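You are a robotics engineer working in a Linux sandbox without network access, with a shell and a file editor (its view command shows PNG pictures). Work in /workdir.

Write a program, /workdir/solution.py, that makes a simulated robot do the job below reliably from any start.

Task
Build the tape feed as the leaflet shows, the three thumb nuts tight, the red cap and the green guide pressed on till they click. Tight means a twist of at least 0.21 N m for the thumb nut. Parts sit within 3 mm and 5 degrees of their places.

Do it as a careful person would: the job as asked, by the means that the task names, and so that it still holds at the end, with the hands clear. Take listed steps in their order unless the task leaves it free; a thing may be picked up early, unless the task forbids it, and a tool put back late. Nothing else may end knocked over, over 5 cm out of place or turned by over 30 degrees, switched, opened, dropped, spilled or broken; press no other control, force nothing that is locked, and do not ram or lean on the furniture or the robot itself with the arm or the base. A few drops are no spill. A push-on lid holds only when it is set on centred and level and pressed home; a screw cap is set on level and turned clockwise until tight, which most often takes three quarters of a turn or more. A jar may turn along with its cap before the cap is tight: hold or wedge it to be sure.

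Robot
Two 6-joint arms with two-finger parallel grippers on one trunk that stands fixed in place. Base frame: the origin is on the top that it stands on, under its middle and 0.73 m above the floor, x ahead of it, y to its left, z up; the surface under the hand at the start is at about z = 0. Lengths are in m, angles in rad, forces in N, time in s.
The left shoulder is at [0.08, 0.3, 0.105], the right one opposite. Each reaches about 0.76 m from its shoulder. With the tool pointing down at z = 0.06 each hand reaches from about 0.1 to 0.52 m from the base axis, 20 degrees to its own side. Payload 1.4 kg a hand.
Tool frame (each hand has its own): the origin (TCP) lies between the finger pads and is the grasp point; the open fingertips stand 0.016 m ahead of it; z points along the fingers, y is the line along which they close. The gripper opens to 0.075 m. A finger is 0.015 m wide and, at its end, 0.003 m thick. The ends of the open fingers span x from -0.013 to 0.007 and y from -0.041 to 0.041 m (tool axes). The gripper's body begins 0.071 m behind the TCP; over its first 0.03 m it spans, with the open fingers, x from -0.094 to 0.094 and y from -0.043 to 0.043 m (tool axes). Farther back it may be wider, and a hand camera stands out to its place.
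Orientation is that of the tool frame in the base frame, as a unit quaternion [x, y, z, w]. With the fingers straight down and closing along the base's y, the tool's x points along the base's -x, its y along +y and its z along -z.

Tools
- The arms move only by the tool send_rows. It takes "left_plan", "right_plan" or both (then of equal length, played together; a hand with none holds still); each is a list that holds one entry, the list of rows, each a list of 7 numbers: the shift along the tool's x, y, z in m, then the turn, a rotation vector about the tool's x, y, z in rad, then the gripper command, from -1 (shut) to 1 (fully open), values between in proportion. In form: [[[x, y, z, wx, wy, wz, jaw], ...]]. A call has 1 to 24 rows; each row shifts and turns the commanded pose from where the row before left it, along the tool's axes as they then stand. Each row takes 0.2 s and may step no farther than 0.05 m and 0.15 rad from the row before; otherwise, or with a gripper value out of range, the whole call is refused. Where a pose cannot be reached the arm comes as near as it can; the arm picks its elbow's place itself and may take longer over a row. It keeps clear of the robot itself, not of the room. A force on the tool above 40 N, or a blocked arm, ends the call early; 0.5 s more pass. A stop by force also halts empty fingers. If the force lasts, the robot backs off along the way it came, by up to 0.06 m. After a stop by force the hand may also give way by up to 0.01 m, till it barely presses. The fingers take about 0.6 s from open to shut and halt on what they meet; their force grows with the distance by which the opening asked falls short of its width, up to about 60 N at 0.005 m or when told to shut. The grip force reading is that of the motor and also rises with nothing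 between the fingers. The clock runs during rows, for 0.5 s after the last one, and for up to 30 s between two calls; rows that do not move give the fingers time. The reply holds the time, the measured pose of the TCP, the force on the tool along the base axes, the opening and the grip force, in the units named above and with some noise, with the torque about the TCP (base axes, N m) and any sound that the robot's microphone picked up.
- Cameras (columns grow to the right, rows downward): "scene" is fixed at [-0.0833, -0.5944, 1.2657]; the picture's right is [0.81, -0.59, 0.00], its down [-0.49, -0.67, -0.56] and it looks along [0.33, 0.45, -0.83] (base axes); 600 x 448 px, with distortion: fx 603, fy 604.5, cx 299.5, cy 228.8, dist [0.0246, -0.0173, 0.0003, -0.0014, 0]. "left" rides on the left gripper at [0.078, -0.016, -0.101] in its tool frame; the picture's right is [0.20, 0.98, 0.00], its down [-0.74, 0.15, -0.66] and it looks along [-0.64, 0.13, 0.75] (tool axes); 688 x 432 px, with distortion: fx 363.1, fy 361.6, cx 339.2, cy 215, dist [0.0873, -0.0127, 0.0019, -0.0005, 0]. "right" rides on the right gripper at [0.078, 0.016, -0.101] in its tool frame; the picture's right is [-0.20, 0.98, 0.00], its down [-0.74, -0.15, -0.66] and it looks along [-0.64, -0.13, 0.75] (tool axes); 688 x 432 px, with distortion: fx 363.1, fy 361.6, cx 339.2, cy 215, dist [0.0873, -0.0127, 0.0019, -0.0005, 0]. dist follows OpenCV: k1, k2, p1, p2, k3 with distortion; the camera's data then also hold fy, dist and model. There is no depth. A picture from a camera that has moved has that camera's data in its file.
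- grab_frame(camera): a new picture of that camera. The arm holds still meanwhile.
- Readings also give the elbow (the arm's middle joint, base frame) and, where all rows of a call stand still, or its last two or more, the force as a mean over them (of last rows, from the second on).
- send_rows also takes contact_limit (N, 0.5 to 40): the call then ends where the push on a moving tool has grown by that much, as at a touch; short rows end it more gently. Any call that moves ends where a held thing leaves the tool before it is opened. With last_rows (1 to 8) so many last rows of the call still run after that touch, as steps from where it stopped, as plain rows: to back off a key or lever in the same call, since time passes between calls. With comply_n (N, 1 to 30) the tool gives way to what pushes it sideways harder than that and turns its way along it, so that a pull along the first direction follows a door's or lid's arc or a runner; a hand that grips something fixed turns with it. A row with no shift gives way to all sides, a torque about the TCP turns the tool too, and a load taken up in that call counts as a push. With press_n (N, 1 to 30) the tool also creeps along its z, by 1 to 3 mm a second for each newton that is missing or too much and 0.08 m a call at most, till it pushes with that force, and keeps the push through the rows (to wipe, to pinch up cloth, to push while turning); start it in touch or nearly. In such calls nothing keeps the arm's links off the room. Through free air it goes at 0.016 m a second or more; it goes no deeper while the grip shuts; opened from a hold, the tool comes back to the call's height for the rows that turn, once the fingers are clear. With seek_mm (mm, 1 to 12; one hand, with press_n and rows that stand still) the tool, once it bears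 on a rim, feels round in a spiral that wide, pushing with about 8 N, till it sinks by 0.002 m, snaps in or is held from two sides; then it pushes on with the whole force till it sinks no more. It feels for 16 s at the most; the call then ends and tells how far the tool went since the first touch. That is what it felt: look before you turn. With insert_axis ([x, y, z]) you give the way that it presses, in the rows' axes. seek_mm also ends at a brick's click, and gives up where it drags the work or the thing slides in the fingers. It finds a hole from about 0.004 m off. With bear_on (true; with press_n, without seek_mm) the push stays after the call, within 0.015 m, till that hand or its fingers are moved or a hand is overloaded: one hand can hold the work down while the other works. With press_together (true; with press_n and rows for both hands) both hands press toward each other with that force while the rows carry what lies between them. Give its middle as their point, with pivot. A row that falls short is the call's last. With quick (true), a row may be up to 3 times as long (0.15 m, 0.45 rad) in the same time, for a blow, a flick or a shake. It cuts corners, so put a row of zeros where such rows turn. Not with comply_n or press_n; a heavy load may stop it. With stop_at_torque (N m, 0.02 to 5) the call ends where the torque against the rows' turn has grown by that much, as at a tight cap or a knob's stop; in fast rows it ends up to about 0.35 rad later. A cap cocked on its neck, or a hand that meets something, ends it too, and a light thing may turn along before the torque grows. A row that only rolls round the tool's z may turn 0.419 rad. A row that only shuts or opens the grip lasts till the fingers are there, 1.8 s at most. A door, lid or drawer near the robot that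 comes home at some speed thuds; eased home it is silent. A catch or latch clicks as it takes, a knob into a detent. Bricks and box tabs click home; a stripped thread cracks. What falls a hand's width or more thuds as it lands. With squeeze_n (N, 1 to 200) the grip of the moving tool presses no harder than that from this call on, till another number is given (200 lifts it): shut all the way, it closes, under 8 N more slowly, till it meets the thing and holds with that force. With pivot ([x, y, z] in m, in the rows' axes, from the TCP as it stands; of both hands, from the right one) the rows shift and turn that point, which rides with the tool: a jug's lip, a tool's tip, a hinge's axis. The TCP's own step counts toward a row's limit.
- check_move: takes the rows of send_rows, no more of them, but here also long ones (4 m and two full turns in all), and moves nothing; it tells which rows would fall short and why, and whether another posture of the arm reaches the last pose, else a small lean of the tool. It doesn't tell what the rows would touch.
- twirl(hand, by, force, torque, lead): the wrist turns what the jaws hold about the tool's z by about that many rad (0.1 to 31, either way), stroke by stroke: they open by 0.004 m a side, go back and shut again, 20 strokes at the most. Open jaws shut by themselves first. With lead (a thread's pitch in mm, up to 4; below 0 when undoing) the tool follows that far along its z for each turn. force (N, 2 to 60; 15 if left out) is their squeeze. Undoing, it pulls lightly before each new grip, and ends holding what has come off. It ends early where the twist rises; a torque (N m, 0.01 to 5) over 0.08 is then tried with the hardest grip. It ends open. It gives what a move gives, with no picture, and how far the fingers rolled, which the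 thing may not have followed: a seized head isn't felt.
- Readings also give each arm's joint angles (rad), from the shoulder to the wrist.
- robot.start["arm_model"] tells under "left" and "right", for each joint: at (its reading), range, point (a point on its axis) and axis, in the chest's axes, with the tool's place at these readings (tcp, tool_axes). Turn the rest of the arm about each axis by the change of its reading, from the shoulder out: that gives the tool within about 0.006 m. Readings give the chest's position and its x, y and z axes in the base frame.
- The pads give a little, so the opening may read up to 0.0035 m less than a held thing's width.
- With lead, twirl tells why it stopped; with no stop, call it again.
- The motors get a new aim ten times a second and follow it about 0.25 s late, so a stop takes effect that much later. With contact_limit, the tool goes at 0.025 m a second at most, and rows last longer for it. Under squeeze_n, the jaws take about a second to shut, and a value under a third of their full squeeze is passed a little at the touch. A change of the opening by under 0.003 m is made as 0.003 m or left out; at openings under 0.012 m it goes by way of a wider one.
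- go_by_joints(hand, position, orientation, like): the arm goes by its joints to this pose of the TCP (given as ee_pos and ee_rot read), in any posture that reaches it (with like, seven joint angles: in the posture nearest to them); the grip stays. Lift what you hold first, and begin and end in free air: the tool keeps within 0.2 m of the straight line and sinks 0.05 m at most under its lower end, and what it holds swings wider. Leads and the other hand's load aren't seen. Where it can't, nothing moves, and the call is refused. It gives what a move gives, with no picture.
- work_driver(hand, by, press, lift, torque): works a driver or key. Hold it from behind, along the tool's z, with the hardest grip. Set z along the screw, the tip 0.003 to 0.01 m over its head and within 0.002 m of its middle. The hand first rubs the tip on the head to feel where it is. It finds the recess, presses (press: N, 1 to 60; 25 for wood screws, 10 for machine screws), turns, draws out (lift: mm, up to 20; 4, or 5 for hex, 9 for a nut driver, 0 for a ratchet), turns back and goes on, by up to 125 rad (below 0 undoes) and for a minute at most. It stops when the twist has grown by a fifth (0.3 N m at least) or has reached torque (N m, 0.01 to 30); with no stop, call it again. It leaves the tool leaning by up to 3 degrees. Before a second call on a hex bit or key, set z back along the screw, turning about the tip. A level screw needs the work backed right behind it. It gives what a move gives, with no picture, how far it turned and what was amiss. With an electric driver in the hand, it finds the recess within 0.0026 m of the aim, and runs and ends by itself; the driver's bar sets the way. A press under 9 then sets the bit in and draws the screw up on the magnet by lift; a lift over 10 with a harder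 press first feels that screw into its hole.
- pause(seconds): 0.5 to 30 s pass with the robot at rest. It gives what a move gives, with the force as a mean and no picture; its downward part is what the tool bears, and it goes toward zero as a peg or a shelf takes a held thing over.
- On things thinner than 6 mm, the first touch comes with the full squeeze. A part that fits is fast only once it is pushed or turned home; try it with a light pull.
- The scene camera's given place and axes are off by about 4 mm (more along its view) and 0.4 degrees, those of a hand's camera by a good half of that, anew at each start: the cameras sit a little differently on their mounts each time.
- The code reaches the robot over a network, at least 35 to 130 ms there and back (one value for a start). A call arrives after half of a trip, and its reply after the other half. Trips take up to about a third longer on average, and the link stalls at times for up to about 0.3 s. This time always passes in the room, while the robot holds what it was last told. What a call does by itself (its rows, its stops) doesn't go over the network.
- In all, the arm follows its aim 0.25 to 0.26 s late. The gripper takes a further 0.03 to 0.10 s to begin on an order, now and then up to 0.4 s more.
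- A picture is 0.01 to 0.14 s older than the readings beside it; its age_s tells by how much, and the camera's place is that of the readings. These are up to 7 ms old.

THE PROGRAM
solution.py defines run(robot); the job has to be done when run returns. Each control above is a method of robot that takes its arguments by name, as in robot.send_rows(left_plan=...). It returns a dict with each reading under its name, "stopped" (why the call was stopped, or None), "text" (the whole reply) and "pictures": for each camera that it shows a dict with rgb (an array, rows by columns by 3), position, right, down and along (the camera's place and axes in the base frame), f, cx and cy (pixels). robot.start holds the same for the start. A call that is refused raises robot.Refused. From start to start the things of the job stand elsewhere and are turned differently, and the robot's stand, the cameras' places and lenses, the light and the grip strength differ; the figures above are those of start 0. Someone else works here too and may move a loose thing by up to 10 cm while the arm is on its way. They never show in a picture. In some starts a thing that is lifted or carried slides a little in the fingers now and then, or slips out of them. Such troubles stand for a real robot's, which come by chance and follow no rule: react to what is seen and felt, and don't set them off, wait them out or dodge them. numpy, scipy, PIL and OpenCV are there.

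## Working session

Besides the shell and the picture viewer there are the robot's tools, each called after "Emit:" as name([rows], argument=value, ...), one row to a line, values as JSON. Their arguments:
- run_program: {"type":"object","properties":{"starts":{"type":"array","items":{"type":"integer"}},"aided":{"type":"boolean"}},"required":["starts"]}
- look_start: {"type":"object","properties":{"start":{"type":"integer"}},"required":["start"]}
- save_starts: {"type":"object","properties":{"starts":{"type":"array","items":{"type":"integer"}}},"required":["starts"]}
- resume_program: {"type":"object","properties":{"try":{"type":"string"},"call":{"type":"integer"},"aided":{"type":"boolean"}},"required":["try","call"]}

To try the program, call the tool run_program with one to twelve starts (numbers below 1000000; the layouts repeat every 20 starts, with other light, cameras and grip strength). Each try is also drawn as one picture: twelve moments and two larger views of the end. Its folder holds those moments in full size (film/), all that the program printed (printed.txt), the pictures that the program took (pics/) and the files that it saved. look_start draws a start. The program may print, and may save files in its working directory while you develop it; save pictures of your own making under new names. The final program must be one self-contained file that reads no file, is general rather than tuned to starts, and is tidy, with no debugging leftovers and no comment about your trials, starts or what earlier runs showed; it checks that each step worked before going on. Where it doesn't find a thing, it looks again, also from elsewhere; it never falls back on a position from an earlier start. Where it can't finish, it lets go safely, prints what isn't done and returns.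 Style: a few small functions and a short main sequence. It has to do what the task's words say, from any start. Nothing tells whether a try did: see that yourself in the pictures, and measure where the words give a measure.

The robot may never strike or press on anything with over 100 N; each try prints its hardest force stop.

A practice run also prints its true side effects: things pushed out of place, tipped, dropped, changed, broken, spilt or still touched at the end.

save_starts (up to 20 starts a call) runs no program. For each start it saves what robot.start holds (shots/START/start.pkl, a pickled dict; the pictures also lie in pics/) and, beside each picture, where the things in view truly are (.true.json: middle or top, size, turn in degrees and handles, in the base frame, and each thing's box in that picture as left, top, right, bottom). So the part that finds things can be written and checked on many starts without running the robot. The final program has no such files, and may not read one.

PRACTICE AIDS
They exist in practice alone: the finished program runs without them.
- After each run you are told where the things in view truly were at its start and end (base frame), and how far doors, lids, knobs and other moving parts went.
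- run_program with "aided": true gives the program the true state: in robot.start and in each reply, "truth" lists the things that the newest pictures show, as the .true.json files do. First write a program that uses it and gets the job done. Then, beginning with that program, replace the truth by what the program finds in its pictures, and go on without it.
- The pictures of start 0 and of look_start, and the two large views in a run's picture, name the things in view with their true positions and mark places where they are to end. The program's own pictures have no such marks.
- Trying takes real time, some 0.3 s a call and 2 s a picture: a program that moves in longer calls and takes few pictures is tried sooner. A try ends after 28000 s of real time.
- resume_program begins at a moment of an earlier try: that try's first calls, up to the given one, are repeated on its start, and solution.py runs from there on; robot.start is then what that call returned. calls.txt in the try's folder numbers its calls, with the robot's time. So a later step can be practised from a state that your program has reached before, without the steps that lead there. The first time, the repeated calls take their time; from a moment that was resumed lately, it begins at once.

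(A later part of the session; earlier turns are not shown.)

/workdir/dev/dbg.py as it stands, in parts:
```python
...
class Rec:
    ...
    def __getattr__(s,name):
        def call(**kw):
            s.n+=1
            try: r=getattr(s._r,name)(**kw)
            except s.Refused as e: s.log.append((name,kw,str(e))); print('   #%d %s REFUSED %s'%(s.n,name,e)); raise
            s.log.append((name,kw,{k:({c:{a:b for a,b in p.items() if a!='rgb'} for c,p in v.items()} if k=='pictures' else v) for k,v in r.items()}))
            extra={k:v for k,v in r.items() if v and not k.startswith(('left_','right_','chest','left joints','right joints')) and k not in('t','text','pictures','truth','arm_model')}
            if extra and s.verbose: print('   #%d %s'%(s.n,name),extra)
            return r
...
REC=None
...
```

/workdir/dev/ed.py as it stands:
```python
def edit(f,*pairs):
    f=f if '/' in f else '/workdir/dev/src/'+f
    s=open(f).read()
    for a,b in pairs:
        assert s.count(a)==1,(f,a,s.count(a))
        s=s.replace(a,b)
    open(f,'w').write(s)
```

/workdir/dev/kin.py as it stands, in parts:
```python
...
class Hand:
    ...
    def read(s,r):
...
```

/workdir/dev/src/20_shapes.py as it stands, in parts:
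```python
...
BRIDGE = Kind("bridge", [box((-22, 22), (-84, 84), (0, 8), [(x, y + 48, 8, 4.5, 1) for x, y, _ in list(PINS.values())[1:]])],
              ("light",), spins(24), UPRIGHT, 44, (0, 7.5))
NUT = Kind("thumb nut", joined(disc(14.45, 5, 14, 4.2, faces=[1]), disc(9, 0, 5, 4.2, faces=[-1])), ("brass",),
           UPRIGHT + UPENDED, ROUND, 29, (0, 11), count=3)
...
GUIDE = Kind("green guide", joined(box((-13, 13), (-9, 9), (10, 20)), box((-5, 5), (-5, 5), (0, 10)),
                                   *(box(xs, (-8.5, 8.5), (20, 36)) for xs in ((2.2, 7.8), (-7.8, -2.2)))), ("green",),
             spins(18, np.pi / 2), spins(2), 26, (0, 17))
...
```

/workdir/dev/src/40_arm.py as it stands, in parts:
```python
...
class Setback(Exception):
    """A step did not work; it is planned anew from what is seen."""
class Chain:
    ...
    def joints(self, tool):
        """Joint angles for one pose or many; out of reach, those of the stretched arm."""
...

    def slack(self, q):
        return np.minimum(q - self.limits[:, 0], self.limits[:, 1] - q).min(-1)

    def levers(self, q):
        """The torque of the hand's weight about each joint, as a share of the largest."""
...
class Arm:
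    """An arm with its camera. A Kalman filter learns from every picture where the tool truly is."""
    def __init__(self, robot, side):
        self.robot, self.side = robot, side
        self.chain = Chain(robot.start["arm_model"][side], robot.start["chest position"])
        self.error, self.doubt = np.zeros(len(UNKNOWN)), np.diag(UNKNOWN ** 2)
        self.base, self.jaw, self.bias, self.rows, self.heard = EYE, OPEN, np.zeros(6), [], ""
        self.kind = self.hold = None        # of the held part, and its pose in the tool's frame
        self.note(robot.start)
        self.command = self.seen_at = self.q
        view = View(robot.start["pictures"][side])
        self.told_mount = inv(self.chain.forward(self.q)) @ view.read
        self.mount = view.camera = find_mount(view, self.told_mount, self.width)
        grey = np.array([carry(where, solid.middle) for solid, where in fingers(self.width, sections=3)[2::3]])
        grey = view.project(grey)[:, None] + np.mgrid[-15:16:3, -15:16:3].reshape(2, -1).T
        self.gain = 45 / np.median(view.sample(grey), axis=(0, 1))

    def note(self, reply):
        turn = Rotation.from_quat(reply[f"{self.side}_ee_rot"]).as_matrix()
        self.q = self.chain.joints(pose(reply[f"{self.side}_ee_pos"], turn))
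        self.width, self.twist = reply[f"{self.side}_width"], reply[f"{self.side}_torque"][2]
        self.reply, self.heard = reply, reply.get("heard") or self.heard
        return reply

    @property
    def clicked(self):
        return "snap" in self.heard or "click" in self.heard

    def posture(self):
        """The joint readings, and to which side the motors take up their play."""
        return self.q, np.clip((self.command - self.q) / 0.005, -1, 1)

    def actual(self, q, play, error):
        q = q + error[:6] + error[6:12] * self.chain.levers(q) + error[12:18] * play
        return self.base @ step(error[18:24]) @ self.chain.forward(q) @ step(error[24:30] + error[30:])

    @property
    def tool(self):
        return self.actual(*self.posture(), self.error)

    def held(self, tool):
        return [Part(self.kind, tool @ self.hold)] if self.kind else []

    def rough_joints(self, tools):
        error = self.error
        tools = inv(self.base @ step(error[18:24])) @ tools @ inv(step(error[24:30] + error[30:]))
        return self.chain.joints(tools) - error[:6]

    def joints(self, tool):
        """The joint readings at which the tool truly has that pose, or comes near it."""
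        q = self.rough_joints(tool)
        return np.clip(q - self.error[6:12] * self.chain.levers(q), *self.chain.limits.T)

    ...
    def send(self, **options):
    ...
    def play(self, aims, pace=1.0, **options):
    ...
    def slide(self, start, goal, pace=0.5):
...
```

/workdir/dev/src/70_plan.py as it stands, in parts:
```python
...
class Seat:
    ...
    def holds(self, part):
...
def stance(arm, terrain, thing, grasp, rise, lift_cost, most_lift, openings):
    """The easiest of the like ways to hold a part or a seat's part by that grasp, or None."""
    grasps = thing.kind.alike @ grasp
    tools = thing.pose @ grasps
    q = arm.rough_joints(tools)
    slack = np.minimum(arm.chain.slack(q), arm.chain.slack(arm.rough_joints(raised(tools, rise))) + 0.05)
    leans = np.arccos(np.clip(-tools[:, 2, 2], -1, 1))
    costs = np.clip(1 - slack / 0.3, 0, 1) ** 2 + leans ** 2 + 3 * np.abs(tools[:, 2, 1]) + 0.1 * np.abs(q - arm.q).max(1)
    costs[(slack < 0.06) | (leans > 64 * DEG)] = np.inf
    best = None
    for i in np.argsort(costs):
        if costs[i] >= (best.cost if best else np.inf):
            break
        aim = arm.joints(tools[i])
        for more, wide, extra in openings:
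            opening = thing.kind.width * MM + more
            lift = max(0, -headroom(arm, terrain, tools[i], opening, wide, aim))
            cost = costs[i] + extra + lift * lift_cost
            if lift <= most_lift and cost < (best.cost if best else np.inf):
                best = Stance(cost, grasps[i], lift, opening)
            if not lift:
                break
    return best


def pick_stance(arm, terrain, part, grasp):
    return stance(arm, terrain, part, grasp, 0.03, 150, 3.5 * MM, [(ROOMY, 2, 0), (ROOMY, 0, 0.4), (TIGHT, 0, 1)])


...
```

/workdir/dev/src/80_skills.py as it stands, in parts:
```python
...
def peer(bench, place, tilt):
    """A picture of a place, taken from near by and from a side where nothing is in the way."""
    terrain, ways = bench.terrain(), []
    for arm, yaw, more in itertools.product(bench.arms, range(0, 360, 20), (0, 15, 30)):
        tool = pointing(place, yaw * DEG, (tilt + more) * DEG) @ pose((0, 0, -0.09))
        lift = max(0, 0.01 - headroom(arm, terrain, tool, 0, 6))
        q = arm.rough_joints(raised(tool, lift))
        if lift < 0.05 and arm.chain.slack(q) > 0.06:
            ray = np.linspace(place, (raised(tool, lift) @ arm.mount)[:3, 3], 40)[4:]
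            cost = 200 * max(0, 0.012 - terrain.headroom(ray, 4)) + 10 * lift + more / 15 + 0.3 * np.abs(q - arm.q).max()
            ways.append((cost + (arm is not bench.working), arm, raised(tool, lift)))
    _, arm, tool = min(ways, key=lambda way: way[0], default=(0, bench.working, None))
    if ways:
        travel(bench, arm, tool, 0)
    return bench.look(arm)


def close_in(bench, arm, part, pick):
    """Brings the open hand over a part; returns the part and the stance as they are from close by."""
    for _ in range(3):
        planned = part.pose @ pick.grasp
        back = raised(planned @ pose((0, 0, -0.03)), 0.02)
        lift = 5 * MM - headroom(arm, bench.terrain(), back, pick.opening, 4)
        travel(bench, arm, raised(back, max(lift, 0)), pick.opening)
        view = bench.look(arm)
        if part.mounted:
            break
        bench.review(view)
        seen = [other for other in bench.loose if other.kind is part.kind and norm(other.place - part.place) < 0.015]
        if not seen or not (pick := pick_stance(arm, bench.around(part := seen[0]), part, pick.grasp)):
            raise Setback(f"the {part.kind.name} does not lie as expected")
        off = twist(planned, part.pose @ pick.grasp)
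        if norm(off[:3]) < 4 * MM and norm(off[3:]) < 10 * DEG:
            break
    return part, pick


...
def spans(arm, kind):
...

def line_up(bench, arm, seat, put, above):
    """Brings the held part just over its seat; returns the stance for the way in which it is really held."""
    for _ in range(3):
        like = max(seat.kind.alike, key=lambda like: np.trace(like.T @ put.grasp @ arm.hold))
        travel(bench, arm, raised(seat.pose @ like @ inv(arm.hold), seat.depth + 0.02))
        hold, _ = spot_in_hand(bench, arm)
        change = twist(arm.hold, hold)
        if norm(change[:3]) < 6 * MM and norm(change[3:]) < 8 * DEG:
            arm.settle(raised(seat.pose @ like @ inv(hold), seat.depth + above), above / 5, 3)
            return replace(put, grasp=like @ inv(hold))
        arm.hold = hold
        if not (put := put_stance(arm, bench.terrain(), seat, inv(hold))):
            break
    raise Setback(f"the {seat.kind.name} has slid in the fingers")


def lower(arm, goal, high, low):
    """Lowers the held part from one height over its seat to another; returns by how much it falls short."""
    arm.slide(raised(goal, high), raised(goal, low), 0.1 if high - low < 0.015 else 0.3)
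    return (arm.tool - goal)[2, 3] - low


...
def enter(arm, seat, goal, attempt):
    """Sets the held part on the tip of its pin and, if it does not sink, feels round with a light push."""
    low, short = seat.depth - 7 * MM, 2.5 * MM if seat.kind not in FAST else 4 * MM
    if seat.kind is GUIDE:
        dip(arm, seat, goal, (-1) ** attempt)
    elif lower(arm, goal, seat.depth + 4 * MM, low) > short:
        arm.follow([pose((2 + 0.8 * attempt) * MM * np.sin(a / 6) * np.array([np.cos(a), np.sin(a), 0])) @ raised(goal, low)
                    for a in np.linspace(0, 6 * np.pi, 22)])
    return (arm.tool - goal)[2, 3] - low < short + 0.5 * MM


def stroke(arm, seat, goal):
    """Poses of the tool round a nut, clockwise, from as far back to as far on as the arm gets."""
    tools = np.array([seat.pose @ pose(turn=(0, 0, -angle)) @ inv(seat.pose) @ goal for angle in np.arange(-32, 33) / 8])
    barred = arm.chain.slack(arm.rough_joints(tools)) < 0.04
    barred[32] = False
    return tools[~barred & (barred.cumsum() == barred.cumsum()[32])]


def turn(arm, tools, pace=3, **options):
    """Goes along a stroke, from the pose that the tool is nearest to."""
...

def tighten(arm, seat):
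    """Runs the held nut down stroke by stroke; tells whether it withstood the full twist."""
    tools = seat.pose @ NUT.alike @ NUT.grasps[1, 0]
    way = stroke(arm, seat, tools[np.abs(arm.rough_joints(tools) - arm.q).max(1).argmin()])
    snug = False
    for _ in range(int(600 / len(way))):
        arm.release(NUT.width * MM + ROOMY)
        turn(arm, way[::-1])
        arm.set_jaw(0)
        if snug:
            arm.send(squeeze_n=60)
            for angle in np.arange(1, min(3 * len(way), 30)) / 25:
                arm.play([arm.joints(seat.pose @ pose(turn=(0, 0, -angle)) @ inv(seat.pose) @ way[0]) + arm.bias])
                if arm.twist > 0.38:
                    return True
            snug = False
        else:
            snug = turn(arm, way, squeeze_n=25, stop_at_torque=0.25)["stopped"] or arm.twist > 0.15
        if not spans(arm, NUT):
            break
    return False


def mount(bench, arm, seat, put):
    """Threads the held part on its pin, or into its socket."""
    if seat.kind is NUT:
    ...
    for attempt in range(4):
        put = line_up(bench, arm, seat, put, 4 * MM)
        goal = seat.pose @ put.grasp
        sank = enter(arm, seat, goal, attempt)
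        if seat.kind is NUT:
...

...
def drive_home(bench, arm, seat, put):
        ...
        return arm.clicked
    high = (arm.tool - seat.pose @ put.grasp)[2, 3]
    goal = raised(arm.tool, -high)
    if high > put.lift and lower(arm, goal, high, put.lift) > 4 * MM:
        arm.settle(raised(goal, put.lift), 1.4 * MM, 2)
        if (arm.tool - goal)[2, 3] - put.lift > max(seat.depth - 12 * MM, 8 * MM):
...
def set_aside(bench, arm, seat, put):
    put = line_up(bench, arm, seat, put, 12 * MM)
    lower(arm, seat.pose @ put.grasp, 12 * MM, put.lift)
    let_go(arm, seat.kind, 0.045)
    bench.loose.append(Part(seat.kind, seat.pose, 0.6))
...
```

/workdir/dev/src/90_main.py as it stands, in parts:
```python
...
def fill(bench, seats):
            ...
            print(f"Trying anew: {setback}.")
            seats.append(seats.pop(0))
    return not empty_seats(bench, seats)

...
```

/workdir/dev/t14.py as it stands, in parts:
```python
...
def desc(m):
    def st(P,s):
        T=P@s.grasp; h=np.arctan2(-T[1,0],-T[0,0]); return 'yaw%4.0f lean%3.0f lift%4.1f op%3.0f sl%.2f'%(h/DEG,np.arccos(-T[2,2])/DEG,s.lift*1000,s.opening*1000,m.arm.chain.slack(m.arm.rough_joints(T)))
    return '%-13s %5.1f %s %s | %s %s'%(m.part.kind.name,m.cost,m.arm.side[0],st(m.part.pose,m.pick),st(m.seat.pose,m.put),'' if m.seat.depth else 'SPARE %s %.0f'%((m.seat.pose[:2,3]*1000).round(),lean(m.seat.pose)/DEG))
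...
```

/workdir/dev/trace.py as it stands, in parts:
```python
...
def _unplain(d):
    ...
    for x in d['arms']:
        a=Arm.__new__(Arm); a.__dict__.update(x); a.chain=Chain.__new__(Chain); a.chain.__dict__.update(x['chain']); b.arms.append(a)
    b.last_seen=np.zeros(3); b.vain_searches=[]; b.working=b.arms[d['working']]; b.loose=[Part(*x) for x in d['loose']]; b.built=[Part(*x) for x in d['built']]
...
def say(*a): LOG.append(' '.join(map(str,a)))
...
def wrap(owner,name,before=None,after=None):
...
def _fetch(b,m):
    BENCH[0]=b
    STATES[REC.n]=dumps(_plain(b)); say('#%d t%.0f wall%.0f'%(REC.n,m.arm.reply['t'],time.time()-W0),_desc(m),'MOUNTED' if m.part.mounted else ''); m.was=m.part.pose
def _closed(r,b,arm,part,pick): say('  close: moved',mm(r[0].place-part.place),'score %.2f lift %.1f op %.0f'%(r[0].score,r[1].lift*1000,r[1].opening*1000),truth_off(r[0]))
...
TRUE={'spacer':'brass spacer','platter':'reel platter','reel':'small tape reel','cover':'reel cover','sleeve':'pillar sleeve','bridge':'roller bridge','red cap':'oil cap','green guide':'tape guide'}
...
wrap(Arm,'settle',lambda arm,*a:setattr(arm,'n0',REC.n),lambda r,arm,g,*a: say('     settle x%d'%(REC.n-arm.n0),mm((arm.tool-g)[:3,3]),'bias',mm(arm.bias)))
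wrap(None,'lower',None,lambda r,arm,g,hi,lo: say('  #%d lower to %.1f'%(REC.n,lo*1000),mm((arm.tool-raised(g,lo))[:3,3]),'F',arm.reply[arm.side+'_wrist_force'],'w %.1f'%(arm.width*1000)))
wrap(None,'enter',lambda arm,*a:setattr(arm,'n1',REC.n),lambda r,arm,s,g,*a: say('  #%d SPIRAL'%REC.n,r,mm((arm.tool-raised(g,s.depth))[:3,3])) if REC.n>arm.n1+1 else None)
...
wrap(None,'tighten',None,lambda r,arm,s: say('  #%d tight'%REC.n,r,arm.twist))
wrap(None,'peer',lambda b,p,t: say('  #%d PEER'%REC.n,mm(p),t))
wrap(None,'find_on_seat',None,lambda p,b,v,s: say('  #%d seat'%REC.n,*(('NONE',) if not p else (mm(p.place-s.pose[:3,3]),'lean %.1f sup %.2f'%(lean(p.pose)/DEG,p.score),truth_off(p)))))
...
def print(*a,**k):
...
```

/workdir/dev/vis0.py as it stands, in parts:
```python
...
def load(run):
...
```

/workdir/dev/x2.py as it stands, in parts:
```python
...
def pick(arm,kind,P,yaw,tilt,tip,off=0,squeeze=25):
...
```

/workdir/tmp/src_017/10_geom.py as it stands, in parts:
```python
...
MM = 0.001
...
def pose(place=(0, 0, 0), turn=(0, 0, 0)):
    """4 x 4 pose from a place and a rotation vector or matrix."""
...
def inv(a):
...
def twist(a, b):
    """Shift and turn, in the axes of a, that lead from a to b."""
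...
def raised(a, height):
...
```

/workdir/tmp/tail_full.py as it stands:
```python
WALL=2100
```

```bash
cd /workdir; for s in 43 74 78; do grep -v "stops so" runs/022_start$s/log.txt | awk '/^#.*bridge cost/{p=1} /^#.*nut cost/{p=0} p' | cut -c1-170; done; cd dev; python3 - <<'E'
import pickle
for s,ns in((43,(305,307,308)),(74,(304,306,307)),(78,(316,318,319))):
    st,log=pickle.load(open(f'/workdir/runs/022_start{s}/rec.pkl','rb'))
    for n in ns:
        r=log[n-1][2]
        if 'right_joint angles' in r: print(s,n,r['right_joint angles'],r['right_torque'],r['right_wrist_force'])
E
```

```text
#294 t590 wall716 bridge cost 0.6 right at [  85. -315.] yaw 90 lean 23 lift 0.0 op 60 sl 0.68 | at [  0. -48.] yaw 90 lean 23 lift 0.0 op 51 sl 0.46  
  #297 align [-0.   0.2  0.  -2.1  0.2  1.5] sup 0.72 len 1051
  close: moved [ 1.3 -2.   0.4] score 0.75 lift 0.0 op 60 est-true [ 1.3 -2.1  0.3] tilt 0/0
     settle x1 [ 0.  -0.  -1.5] bias [-0.5 -0.9 -1.3  1.5 -1.2  0.2]
  #300 gripped: w 43.7 hold-nominal [0.  1.1 0.3]
  #304 align [-0.3 -0.1 -0.3  0.8 -1.2  0.2] sup 0.85 len 786
     in hand [-2.   0.   0.4] [-0.1  0.2 -0.1] sup 0.86 est-true [ 0.  -0.5  0.9] tilt 1/1
     settle x3 [ 0.2 -2.9 -2.2] bias [ -0.3   5.7 -13.4  -0.3   3.9   0.5]
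  #308 lower to 11.0 [ 0.5 -0.7  7.6] F [1.9, 2.0, 4.3] w 43.7
  #309 SPIRAL False [1.2 3.8 0.6]
  #313 align [-0.2  0.4 -0.1 -2.1 -0.3 -0.2] sup 0.69 len 797
     in hand [-2.3 -0.  -0.3] [-0.9  1.3  0.5] sup 0.82 est-true [-0.1  0.5  0.3] tilt 2/3
     settle x3 [ 0.2 -2.9 -2.9] bias [  0.3 -11.    0.7  -3.5  -0.1  -0.1]
  #317 lower to 11.0 [-0.5 -2.2  8.6] F [1.3, 2.5, 3.4] w 43.7
  #318 SPIRAL False [-0.2  1.7  2. ]
  #322 align [-0.1 -0.5 -0.2  2.  -1.8 -0.4] sup 0.75 len 767
     in hand [-1.6  0.  -0.8] [-0.8  2.5  0.6] sup 0.81 est-true [ 0.2 -1.2  0.6] tilt 3/3
     settle x3 [-0.2 -1.  -4.5] bias [  0.  -10.9  -9.5   3.3  -2.4  -1.5]
  #326 lower to 11.0 [-1.3 -0.8 -3.7] F [0.4, 1.5, -1.8] w 43.7
  #327 align [-0.3 -0.3 -0.1  0.3 -1.   0.5] sup 0.86 len 1086
     in hand [-1.5  0.1 -0.9] [-0.8  1.   0.5] sup 0.79 est-true [-0.2 -0.7  1.4] tilt 1/1
  #328 lower to 0.0 [-1.8 -0.   2.7] F [-2.7, -3.7, -2.3] w 43.7
  #331 align [-0.  -0.4  0.3  0.4 -0.2  0.6] sup 0.84 len 1355
  #331 seat [ 0.8 -0.9  0.4] lean 0.4 sup 0.95 est-true [-0.2  0.1  0.4] tilt 0/0
#289 t475 wall693 bridge cost 0.9 right at [  84. -315.] yaw 90 lean 22 lift 0.0 op 60 sl 0.67 | at [  0. -48.] yaw 90 lean 23 lift 0.0 op 51 sl 0.46  
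  #295 align [ 1.3 -0.6  0.9  3.  -0.3  1.3] sup 0.80 len 1102
  close: moved [ 0.5 -1.3  0.5] score 0.79 lift 0.0 op 60 est-true [-0.1 -1.4  0.5] tilt 0/0
     settle x2 [-0.9 -2.8 -0.4] bias [-3.4 -1.5 -0.6 -3.9 -1.2 -2.3]
  #299 gripped: w 43.7 hold-nominal [-0.   1.1 -0.7]
  #303 align [-0.3  0.8 -0.2 -2.4 -2.2 -0.7] sup 0.85 len 755
     in hand [-2.3  0.1  0.8] [-0.2  0.3  0.2] sup 0.82 est-true [-0.9  0.  -0.1] tilt 1/1
     settle x3 [ 0.5 -4.  -1.1] bias [-0.3 -9.6  1.2 -3.4  1.4 -2.2]
  #307 lower to 11.0 [ 1.4 -1.4  5.5] F [0.9, 3.3, 3.6] w 43.7
  #308 SPIRAL True [ -2.    1.  -10.8]
  #309 align [-0.1 -0.   0.4  0.5 -1.9  0.8] sup 0.86 len 1073
     in hand [-2.1  0.2 -0.5] [0.1 0.4 0.1] sup 0.80 est-true [ 0.2 -1.5  0.6] tilt 0/0
  #313 align [ 0.1 -0.3  0.2  0.5 -0.7  1.3] sup 0.69 len 753
     in hand [-2.   0.1 -0.5] [0.  0.4 0.1] sup 0.83 est-true [ 0.1 -1.6  1.2] tilt 1/1
     settle x3 [-0.7 -1.5 -3.7] bias [ 0.2 -8.1 -5.4 -2.1  0.3 -0. ]
  #317 lower to 11.0 [-1.9 -0.9  7.8] F [0.6, 1.8, 1.0] w 43.7
  #318 SPIRAL True [-0.7  0.1 -9.8]
  #319 align [ 0.   0.3  0.5  0.3 -0.2  0.5] sup 0.87 len 1120
     in hand [-2.1  0.1 -0.5] [0.1 0.5 0.1] sup 0.80 est-true [ 0.3 -1.3  1.3] tilt 0/1
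  #320 lower to 0.0 [-0.2  2.3  1.7] F [1.4, 2.4, -0.1] w 43.7
  #323 align [ 0.1 -0.7  0.1  1.4 -0.3  1. ] sup 0.83 len 1391
  #323 seat [ 0.8 -0.5  0.5] lean 0.5 sup 0.86 est-true [-0.2  0.5  0.5] tilt 1/0
#305 t602 wall763 bridge cost 1.0 right at [  86. -315.] yaw 90 lean 30 lift 0.0 op 60 sl 0.71 | at [  0. -48.] yaw 90 lean 30 lift 0.2 op 51 sl 0.50  
  #308 align [ 0.4  0.4  0.2 -2.4  0.6  0.9] sup 0.76 len 1123
  close: moved [-0.8 -0.8  0.6] score 0.80 lift 0.0 op 60 est-true [ 0.2 -1.2  0.2] tilt 0/0
     settle x1 [-0.1  0.4 -2.8] bias [ 1.1 -4.2  0.9  0.2  0.9  1.6]
  #311 gripped: w 43.7 hold-nominal [ 0.   0.4 -2.3]
  #315 align [ 0.1 -0.3  0.2  0.5  0.1 -0.1] sup 0.91 len 634
     in hand [ 1.9  0.  -1.6] [-0.7  0.   0.1] sup 0.84 est-true [-0.1 -0.9  1. ] tilt 2/2
     settle x3 [-1.2 -2.  -2.6] bias [-0.7 -5.  -5.8 -4.1  4.6  0.6]
  #319 lower to 11.0 [-0.4 -0.3  6.1] F [2.2, 0.8, 1.7] w 43.7
  #320 SPIRAL False [-0.6  2.3 -0.3]
  #324 align [ 0.4 -1.4 -0.1  3.2  0.5  1.6] sup 0.91 len 650
     in hand [ 1.2  0.  -2.2] [-0.4  1.   0. ] sup 0.82 est-true [ 0.7 -1.5  0.8] tilt 2/2
     settle x3 [-0.3 -1.9 -0.2] bias [  0.3 -11.2  -7.6  -5.3   4.4  -1. ]
  #328 lower to 11.0 [-1.1 -1.8 -2.3] F [0.7, 0.1, -0.9] w 43.7
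  #329 align [-0.3  0.6 -0.2 -1.1 -1.5 -0.2] sup 0.85 len 1143
     in hand [ 1.2  0.  -2.3] [-0.2 -1.6 -0.3] sup 0.79 est-true [-0.1 -0.8  0.6] tilt 2/2
  #330 lower to 0.2 [-0.8 -2.2  5.8] F [0.0, -0.2, -0.4] w 43.7
     settle x2 [-0.6 -1.9  0.2] bias [ -0.4 -14.2   2.  -12.1   5.1  -0.8]
  #335 align [ 0.4  0.2  0.3 -0.9  1.2  0.6] sup 0.84 len 1430
  #335 seat [ 0.8 -0.5  0.8] lean 0.1 sup 0.95 est-true [-0.2 -1.5  0.8] tilt 0/0
43 305 [1.058, 0.735, 0.0, 0.946, 1.115, 1.337, -0.464] [-0.03, -0.02, -0.01] [0.9, -0.2, -0.7]
43 307 [1.054, 0.735, 0.0, 0.942, 1.114, 1.335, -0.461] [-0.03, -0.03, -0.04] [0.2, 0.4, -1.4]
43 308 [1.056, 0.731, 0.0, 0.958, 1.094, 1.335, -0.461] [-0.22, 0.08, 0.01] [1.9, 2.0, 4.3]
74 304 [1.063, 0.73, 0.0, 0.97, 1.08, 1.34, -0.508] [0.06, -0.03, 0.0] [-0.3, 1.0, -2.8]
74 306 [1.059, 0.721, 0.0, 0.948, 1.117, 1.344, -0.511] [-0.02, 0.0, 0.0] [-1.5, -2.3, -1.9]
74 307 [1.059, 0.712, 0.0, 0.983, 1.075, 1.344, -0.511] [-0.21, 0.01, -0.01] [0.9, 3.3, 3.6]
78 316 [0.981, 0.742, 0.0, 0.934, 0.963, 1.29, -0.553] [-0.18, 0.02, 0.01] [1.5, 3.0, 1.3]
78 318 [0.986, 0.744, 0.0, 0.923, 0.977, 1.292, -0.552] [0.0, -0.03, 0.02] [-0.1, -0.2, -1.6]
78 319 [0.986, 0.726, 0.0, 0.969, 0.929, 1.29, -0.552] [-0.17, 0.02, 0.03] [2.2, 0.8, 1.7]
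```

```bash
cd /workdir; grep -v "stops so" runs/022_start43/log.txt | awk '/^#.*guide cost/{p=1} p' | grep -v -e align | cut -c1-170 | tail -42; cd dev; python3 calls.py 022_start43 506 513 | cut -c1-170;  grep -A12 "^#332" ../runs/022_start43/log.txt | cut -c1-150 | tail -3; python3 calls.py 022_start43 339 346 | cut -c1-170
```

```text
#488 t678 wall1619 green guide cost 2.8 right at [ -79. -455.] yaw 6 lean 37 lift 0.2 op 42 sl 0.19 | at [   0. -152.] yaw 90 lean 52 lift 0.0 op 33 sl 0.79  
  close: moved [ 0.2  0.1 -0. ] score 0.74 lift 0.2 op 42 true?
     settle x2 [ 1.9  0.2 -0.8] bias [-1.6 -1.  -0.8  1.7  1.3 -1. ]
  #498 gripped: w 24.8 hold-nominal [-0.  -0.8 -1.3]
     in hand [ 0.4 -0.1 -0.4] [0.6 7.3 1.3] sup 0.65 true?
     settle x3 [-0.9 -0.6 -2.4] bias [-0.3 -3.  -0.3 -3.3 -0.3  0.7]
     settle x2 [-2.2  0.5 -9.5] bias [  4.5 -15.   -9.    3.4   4.    6.7]
  #508 SPIRAL True [-0.6 -1.8 -4.6]
     in hand [ 0.3 -0.3 -0.5] [1.1 7.1 1.7] sup 0.56 true?
  #511 press (28,) {} None [-3.2 -0.2 -0.8] F [-0.6, -0.3, 1.8]
  #514 seat [0.2 0.2 2.2] lean 0.7 sup 0.76 true?
Trying anew: the green guide is not home.
#515 t1186 wall1689 red cap cost 0.8 right at [ 202. -281.] yaw 0 lean 22 lift 0.5 op 32 sl 0.76 | at [-11. -48.] yaw 60 lean 23 lift 0.4 op 23 sl 0.52  
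  close: moved [ 0.3 -0.5  0. ] score 0.68 lift 0.5 op 32 true?
     settle x1 [-1.3 -0.1 -0.8] bias [-0.2  3.5 -5.2  3.4 -2.   0.3]
  #521 gripped: w 15.0 hold-nominal [ 0.6 -0.  -1.9]
     in hand [-0.6 -0.  -0.6] [ 0.1  0.1 -0. ] sup 0.56 true?
     settle x3 [-0.  -0.1  0.9] bias [ 0.4 -0.9  0.4 -2.4 -0.4  3.2]
  #529 lower to 1.8 [-0.1  0.1  1.8] F [0.0, 0.9, 0.9] w 15.0
     in hand [-0.6 -0.1 -0.6] [ 0.1  0.3 -0. ] sup 0.60 true?
   #531 send_rows {'heard': 'snap'}
  #532 press (28,) {} None [-3.3  1.2 -1.1] F [0.5, 0.4, 0.4]
  #535 seat [-0.5  0.4  0.7] lean 0.2 sup 1.00 true?
#536 t1131 wall1733 green guide cost 0.5 left at [   0. -152.] yaw -90 lean 1 lift 0.0 op 42 sl 0.47 | at [   0. -152.] yaw -90 lean 0 lift 0.0 op 42 sl 0.46  MOUNTED
  close: moved [0. 0. 0.] score 0.76 lift 0.0 op 42 true?
     settle x1 [-0.1  0.2  0.1] bias [ 0.8  0.5 -0.4  0.   1.8  0.2]
  #546 gripped: w 24.8 hold-nominal [-0.  -0.6 -2. ]
   #547 send_rows {'heard': 'snap'}
  #548 press (28,) {} None [-0.5  0.2 -1.7] F [2.1, -0.8, 1.4]
  #551 seat [0.1 0.1 0.8] lean 1.0 sup 0.74 true?
The tape feed is built.
cpu 128 wall 1774
506 2.8 send r 11  [280.1  38.   56.3] w24.8 F[1.1, 3.9, -3.4] tz-0.16  
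507 2.5 send r 9  [280.3  38.   56.6] w24.8 F[0.8, 4.6, -5.6] tz-0.18  
508 5.0 send r 22  [283.8  32.5  55.2] w24.8 F[-1.4, -0.6, -0.4] tz0.03  
509 0.2 grab r 0  
510 4.3 send r 10 {'press_n': 28} [282.6  32.5  48.8] w24.8 F[-5.1, -13.2, 28.0] tz0.42  
511 0.8 go_b r 0  [282.7  32.5  52.7] w24.8 F[-0.6, -0.3, 1.8] tz-0.13  
512 1.7 send r 4  [282.6  32.6  53. ] w32.9 F[0.2, -0.7, 0.4] tz0.01  
#348 t700 wall925 thumb nut cost 0.3 left at [-74. 374.] yaw -1 lean 0 lift 0.0 op 45 sl 0.59 | at [   0. -118.] yaw 45 lean 0 lift 0.0 op 36 sl 0.39 
  #351 align [-0.4 -0.4  0.1  1.1 -0.7 -0.3] sup 0.67 len 224
  close: moved [-1.2  0.4 -0.1] score 0.89 lift 0.0 op 45 est-true [-0.1  0.2  0.1] tilt 0/0
339 2.9 send l 9  [196.2 585.3  67.1] w45.1 F[0.5, -0.5, -0.3] tz0.02  
340 1.9 send l 6  [195.4 586.8  34.5] w45.1 F[0.5, -0.7, -0.2] tz-0.02  
341 1.2 send l 2 {'squeeze_n': 55} [195.4 586.7  34.5] w27.6 F[0.2, -0.3, 0.0] tz0.02  
342 1.4 send l 6  [195.3 585.   65. ] w0.0 F[-0.7, 0.4, -0.5] tz-0.02  stopped in row 5 (left hand): the held thing left the tool; the comman
343 0.8 go_b l 0  [195.5 585.   64.7] w0.0 F[0.5, 0.2, -0.2] tz0.03  
344 1.7 send l 4  [195.6 584.9  64.7] w36.0 F[0.7, -0.4, 0.7] tz-0.03  
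345 2.0 send l 7  [195.8 582.3 105.7] w36.0 F[-0.3, -0.5, 0.5] tz0.03  
```

```bash
cd /workdir/dev; export OMP_NUM_THREADS=1 OPENBLAS_NUM_THREADS=1; grep -v "stops so" ../runs/022_start74/log.txt | awk '/^#475/{p=1} /^#572/{p=0} p' | grep -e align -e "^#" -e PEER| cut -c1-100 | awk '{n=substr($1,2)+0} n<482 || (n>502 && n<510) || n>555'; Z=0.06 python3 sv.py 022_start74 90 2 480 506 509 561
```

```text
#475 t632 wall1585 green guide cost 9.5 right at [  14. -488.] yaw 46 lean 25 lift 2.9 op 36 sl 0.58
  #481 align [ 0.4 -0.   0.   0.4  2.3 -1.1] sup 0.72 len 1166
#481 t1099 wall1625 red cap cost 8.8 right at [ 128. -506.] yaw -92 lean 38 lift 1.3 op 32 sl 0.25 |
  #503 PEER [  14.3 -488.    11. ] 20
  #506 align [-0.4 -0.5 -0.2  1.4 -0.5 -0.1] sup 1.00 len 132
#506 t1178 wall1678 green guide cost 9.2 right at [  14. -490.] yaw 46 lean 24 lift 2.6 op 36 sl 0.5
  #509 align [ 0.7  0.5  0.4 -0.2  4.2 -3.9] sup 0.71 len 903
#509 t1187 wall1686 red cap cost 2.4 right at [ -11. -282.] yaw 31 lean 53 lift 1.8 op 32 sl 0.24 | 
#556 t1289 wall1821 green guide cost 8.7 right at [  14. -488.] yaw 45 lean 16 lift 3.5 op 36 sl 0.6
  #560 align [ 0.9 -0.8  0.1  0.3  0.2  1.7] sup 0.62 len 506
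  #568 align [-0.3 -0.3 -0.2  0.8 -0.1 -0.1] sup 0.58 len 1449Traceback (most recent call last):
  File "/workdir/dev/sv.py", line 6, in <module>
    v=V[n]; allb=placed(FIXTURE)+bodies_of(v.built)
      ~^^^
KeyError: 480
```

```bash
cd /workdir/dev; export OMP_NUM_THREADS=1 OPENBLAS_NUM_THREADS=1; Z=0.06 python3 sv.py 022_start74 90 2 481 506 509 560; grep -A8 "^#488" ../runs/022_start43/log.txt | head -3 | cut -c1-100;  python3 calls.py 022_start43 499 506 | cut -c1-170
```

```text
#488 t678 wall1619 green guide cost 2.8 right at [ -79. -455.] yaw 6 lean 37 lift 0.2 op 42 sl 0.19 
  #494 align [ 1.2 -1.5 -0.1  2.   4.2  0.4] sup 0.92 len 104
  close: moved [ 0.2  0.1 -0. ] score 0.74 lift 0.2 op 42 true?
499 1.9 send r 6  [ 211.2 -254.5   56.5] w24.8 F[0.2, -0.2, -0.7] tz0.01  
500 0.8 go_b r 0  [ 211.3 -254.8   56.5] w24.8 F[0.1, 0.7, -0.2] tz0.00  
501 5.7 send r 23  [284.   33.   81.9] w24.8 F[-0.3, -0.4, 0.4] tz-0.03  
502 0.2 grab r 0  
503 3.6 send r 9  [283.   33.6  62.4] w24.8 F[0.3, 0.1, -0.9] tz-0.01  
504 2.4 send r 9  [284.6  33.4  62.1] w24.8 F[-0.4, 0.2, -0.1] tz-0.04  
505 2.5 send r 9  [283.4  33.6  61.1] w24.8 F[1.3, 0.9, -0.5] tz-0.01  
```

View /workdir/tmp/a.png

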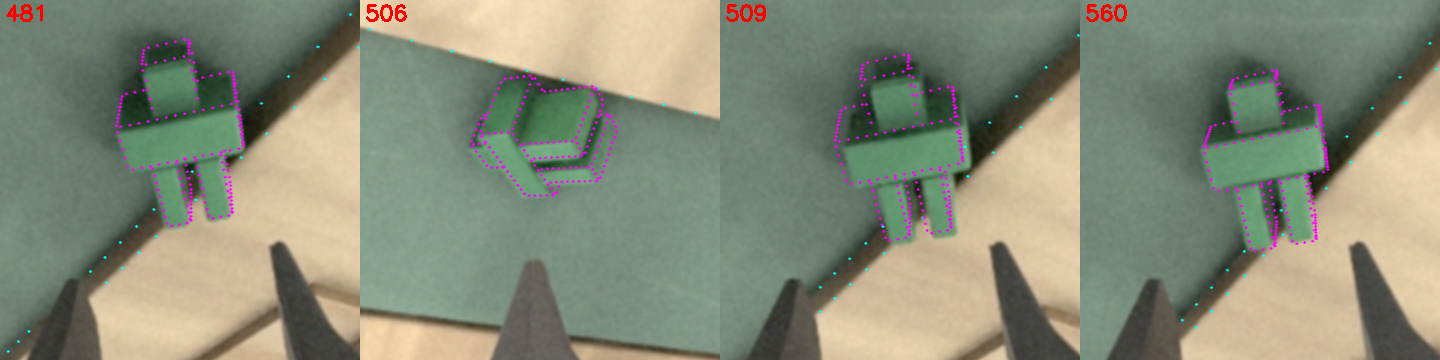

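```bash
cd /workdir/dev; export OMP_NUM_THREADS=1 OPENBLAS_NUM_THREADS=1; python3 - <<'E'
from ed import edit
edit('40_arm.py',
('''    def slack(self, q):
        return np.minimum(q - self.limits[:, 0], self.limits[:, 1] - q).min(-1)

''',''),
('''        self.kind = self.hold = None        # of the held part, and its pose in the tool's frame
''','''        self.kind = self.hold = None        # of the held part, and its pose in the tool's frame
        self.mishaps = []                   # postures in which a step went wrong
'''),
('''    def rough_joints(self, tools):''','''    @property
    def limits(self):
        """The lowest and the highest joint readings; the stops lie at true angles."""
        low, high = self.chain.limits.T
        return np.maximum(low, low - self.error[:6]), np.minimum(high, high - self.error[:6])

    def slack(self, q):
        low, high = self.limits
        return np.minimum(q - low, high - q).min(-1)

    def rough_joints(self, tools):'''),
("*self.chain.limits.T)","*self.limits)"))
edit('70_plan.py',
("np.minimum(arm.chain.slack(q), arm.chain.slack(arm.rough_joints(raised(tools, rise))) + 0.05)","np.minimum(arm.slack(q), arm.slack(arm.rough_joints(raised(tools, rise))) + 0.05)"),
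('''    costs[(slack < 0.06)''','''    costs += sum(np.exp(-norm(q - mishap, axis=1) / 0.6) for mishap in arm.mishaps)
    costs[(slack < 0.06)'''),
('''def pick_stance(arm, terrain, part, grasp):
    return stance(arm, terrain, part, grasp, 0.03, 150, 3.5 * MM,''','''def pick_stance(arm, terrain, part, grasp, most_lift=3.5 * MM):
    return stance(arm, terrain, part, grasp, 0.03, 150, most_lift,'''))
edit('80_skills.py',
("if lift < 0.05 and arm.chain.slack(q) > 0.06:","if lift < 0.05 and arm.slack(q) > 0.06:"),
("barred = arm.chain.slack(arm.rough_joints(tools)) < 0.04","barred = arm.slack(arm.rough_joints(tools)) < 0.04"),
("part, pick.grasp)):\n            raise Setback(f\"the {part.kind.name} does not lie","part, pick.grasp, 5.5 * MM)):\n            raise Setback(f\"the {part.kind.name} does not lie"),
("def line_up(bench, arm, seat, put, above):","def line_up(bench, arm, seat, put, above, within):"),
("seat.depth + above), above / 5, 3)","seat.depth + above), within, 3)"),
('''def lower(arm, goal, high, low):
    """Lowers the held part from one height over its seat to another; returns by how much it falls short."""
    arm.slide(raised(goal, high), raised(goal, low), 0.1 if high - low < 0.015 else 0.3)
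''','''def lower(arm, goal, low):
    """Lowers the held part to a height over its seat; returns by how much it falls short."""
    high = (arm.tool - goal)[2, 3]
    if high > low:
        arm.slide(raised(goal, high), raised(goal, low), 0.1 if high - low < 0.017 else 0.3)
'''),
("elif lower(arm, goal, seat.depth + 4 * MM, low) > short:","elif lower(arm, goal, low) > short:"),
('''def tighten(arm, seat):
    """Runs the held nut down stroke by stroke; tells whether it withstood the full twist."""
    tools = seat.pose @ NUT.alike @ NUT.grasps[1, 0]
    way = stroke(arm, seat, tools[np.abs(arm.rough_joints(tools) - arm.q).max(1).argmin()])
    snug = False
''','''def twist_home(arm, seat, way):
    """Turns a snug nut on in small steps with the hardest grip; tells whether it withstood the full twist."""
    arm.send(squeeze_n=60)
    twists = []
    for angle in np.arange(1, min(3 * len(way), 30)) / 25:
        arm.play([arm.joints(seat.pose @ pose(turn=(0, 0, -angle)) @ inv(seat.pose) @ way[0]) + arm.bias])
        twists.append(arm.twist)
        if arm.twist > 0.38 or sum(twists[-12:]) > 12 * 0.29:
            return True
        if len(twists) > 5 and max(twists) < 0.1:
            break
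    return False


def tighten(arm, seat):
    """Runs the held nut down stroke by stroke; tells whether it came tight."""
    tools = seat.pose @ NUT.alike @ NUT.grasps[1, 0]
    way = stroke(arm, seat, tools[np.abs(arm.rough_joints(tools) - arm.q).max(1).argmin()])
    snug = seat.holds(*arm.held(arm.tool))
'''),
('''        if snug:
            arm.send(squeeze_n=60)
            for angle in np.arange(1, min(3 * len(way), 30)) / 25:
                arm.play([arm.joints(seat.pose @ pose(turn=(0, 0, -angle)) @ inv(seat.pose) @ way[0]) + arm.bias])
                if arm.twist > 0.38:
                    return True
            snug = False
        else:
            snug = turn(arm, way, squeeze_n=25, stop_at_torque=0.25)["stopped"] or arm.twist > 0.15
        if not spans(arm, NUT):
''','''        if snug and twist_home(arm, seat, way):
            return True
        snug = not snug and (turn(arm, way, squeeze_n=35, stop_at_torque=0.15)["stopped"] or arm.twist > 0.12)
        if not snug and not spans(arm, NUT):
'''),
("put = line_up(bench, arm, seat, put, 4 * MM)","put = line_up(bench, arm, seat, put, {GUIDE: 10, BRIDGE: 8}.get(seat.kind, 4) * MM, 0.8 * MM)"),
('''    high = (arm.tool - seat.pose @ put.grasp)[2, 3]
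    goal = raised(arm.tool, -high)
    if high > put.lift and lower(arm, goal, high, put.lift) > 4 * MM:
''','''    goal = raised(arm.tool, (seat.pose @ put.grasp - arm.tool)[2, 3])
    if lower(arm, goal, put.lift) > 4 * MM:
'''),
('''    put = line_up(bench, arm, seat, put, 12 * MM)
    lower(arm, seat.pose @ put.grasp, 12 * MM, put.lift)
''','''    put = line_up(bench, arm, seat, put, 12 * MM, 2.5 * MM)
    lower(arm, seat.pose @ put.grasp, put.lift)
'''))
edit('90_main.py',
('''            seats.append(seats.pop(0))
''','''            bench.working.mishaps.append(bench.working.q)
            seats.append(seats.pop(0))
'''))
s=open('trace.py').read()
s=s.replace("m.arm.chain.slack(","m.arm.slack(").replace("lambda r,arm,g,hi,lo:","lambda r,arm,g,lo:")
s=s.replace("a=Arm.__new__(Arm); a.__dict__.update(x);","a=Arm.__new__(Arm); a.mishaps=[]; a.__dict__.update(x);")
s=s.replace("say('#%d t%.0f wall%.0f'%(REC.n,m.arm.reply['t'],","say('#%d t%.0f wall%.0f'%(REC.n,b.working.reply['t'],")
s=s.replace("wrap(None,'peer'","wrap(None,'twist_home',lambda arm,*a:setattr(arm,'n2',len(REC.log)),lambda r,arm,*a: say('  #%d twist_home'%REC.n,r,[x[2][arm.side+'_torque'][2] for x in REC.log[arm.n2+1:]]))\nwrap(None,'peer'")
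open('trace.py','w').write(s)
s=open('dbg.py').read()
s=s.replace("and k not in('t','text','pictures','truth','arm_model')","and k not in('t','text','pictures','truth','arm_model','stops so far') and not k.startswith('stopped in')")
open('dbg.py','w').write(s)
E
grep -n "chain.slack" src/*.py t14.py t26.py; cat t14.py
```

```text
t14.py:12:        T=P@s.grasp; h=np.arctan2(-T[1,0],-T[0,0]); return 'yaw%4.0f lean%3.0f lift%4.1f op%3.0f sl%.2f'%(h/DEG,np.arccos(-T[2,2])/DEG,s.lift*1000,s.opening*1000,m.arm.chain.slack(m.arm.rough_joints(T)))
t26.py:20:                T=p.pose@kind.alike@g; q=arm.rough_joints(T); sl=arm.chain.slack(q); ln=np.arccos(-T[:,2,2])/DEG
from lib import *
K={k.name:k for k in KINDS+[RUBBER]}
def mk(n):
    F,F0,V,T=survey_data(n); b=Bench.__new__(Bench); b.arms=list(dict.fromkeys(v.arm for v in V)); b.built=[]
    b.loose=[Part(K[k],P,s) for k,P,s in pickle.load(open(f'../tmp/loose{n}.pkl','rb'))]
    if n==34: [p for p in b.loose if p.kind is ROLLER][1].kind=RUBBER
    b.fixed=placed([LEAFLET])+placed(FEET,inv(F)); b.ground=Terrain(placed(FIXTURE+STAND)+b.fixed)
    for a in b.arms: a.q=a.overview(60)
    return b
def desc(m):
    def st(P,s):
        T=P@s.grasp; h=np.arctan2(-T[1,0],-T[0,0]); return 'yaw%4.0f lean%3.0f lift%4.1f op%3.0f sl%.2f'%(h/DEG,np.arccos(-T[2,2])/DEG,s.lift*1000,s.opening*1000,m.arm.chain.slack(m.arm.rough_joints(T)))
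    return '%-13s %5.1f %s %s | %s %s'%(m.part.kind.name,m.cost,m.arm.side[0],st(m.part.pose,m.pick),st(m.seat.pose,m.put),'' if m.seat.depth else 'SPARE %s %.0f'%((m.seat.pose[:2,3]*1000).round(),lean(m.seat.pose)/DEG))
if __name__=='__main__':
  import lib; lib.search=lambda *a:0; lib.peer=lambda *a:0; Bench.review=lambda *a:0
  verbose=len(sys.argv)==2
  for n in map(int,sys.argv[1:]):
    b=mk(n); t0=time.time(); cnt=0
    for st in LEAFLET_STEPS:
        for seat in st:
            for k in range(4):
                ps=[p for p in b.loose if p.kind is seat.kind]
                if not ps: print(n,'no',seat.kind.name); break
                t1=time.time()
                try: m=next_move(b,seat,0)
                except Setback: print(n,'NO PLAN',seat.kind.name,[((p.place*1000).round(),round(lean(p.pose)/DEG)) for p in ps]); b.loose.remove(ps[0]); b.built.append(Part(seat.kind,seat.pose)); break
                cnt+=1
                if verbose or m.cost>3.5: print(n,desc(m),'%.1fs'%(time.time()-t1),flush=True)
                m.part.pose=m.seat.pose; m.arm.q=m.arm.rough_joints(m.seat.pose@m.put.grasp)
                if m.seat is seat: b.loose.remove(m.part); b.built.append(m.part); break
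    print(n,'moves',cnt,'%.0fs'%(time.time()-t0))
```

```bash
cd /workdir/dev; export OMP_NUM_THREADS=1 OPENBLAS_NUM_THREADS=1; sed -i 's/m.arm.chain.slack/m.arm.slack/; s/for a in b.arms: a.q=a.overview(60)/for a in b.arms: a.q=a.overview(60); a.mishaps=[]/' t14.py; sed -i 's/arm.chain.slack/arm.slack/' t26.py; timeout 500 python3 t14.py 25 27 34 | cut -c1-170; cd ..; echo "WALL=2700" > tmp/tail_full.py; dev/build.sh dev/dbg.py dev/trace.py tmp/tail_full.py; python3 -m pyflakes solution.py 2>/dev/null | head
```

```text
25 green guide    30.0 r yaw  23 lean  0 lift 0.0 op 42 sl0.58 | yaw -70 lean  0 lift 0.0 op 33 sl0.42 SPARE [ -50. -280.] 90 11.2s
25 green guide     6.9 r yaw 110 lean 30 lift 0.0 op 42 sl0.43 | yaw -70 lean 30 lift 0.0 op 33 sl0.44 SPARE [ -50. -200.] 90 16.6s
25 moves 20 60s
27 green guide     8.0 r yaw -23 lean  8 lift 0.0 op 42 sl0.38 | yaw 130 lean  8 lift 0.0 op 33 sl0.40 SPARE [ -50. -280.] 90 3.2s
27 moves 19 33s
34 green guide     7.9 r yaw  47 lean  4 lift 3.3 op 36 sl0.56 | yaw 150 lean 30 lift 0.0 op 33 sl0.50 SPARE [ -50. -220.] 90 2.5s
34 red cap         8.7 r yaw  91 lean 30 lift 0.1 op 32 sl0.50 | yaw 120 lean 15 lift 1.1 op 23 sl0.69 SPARE [ -70. -260.] 90 27.1s
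34 moves 20 59s
```

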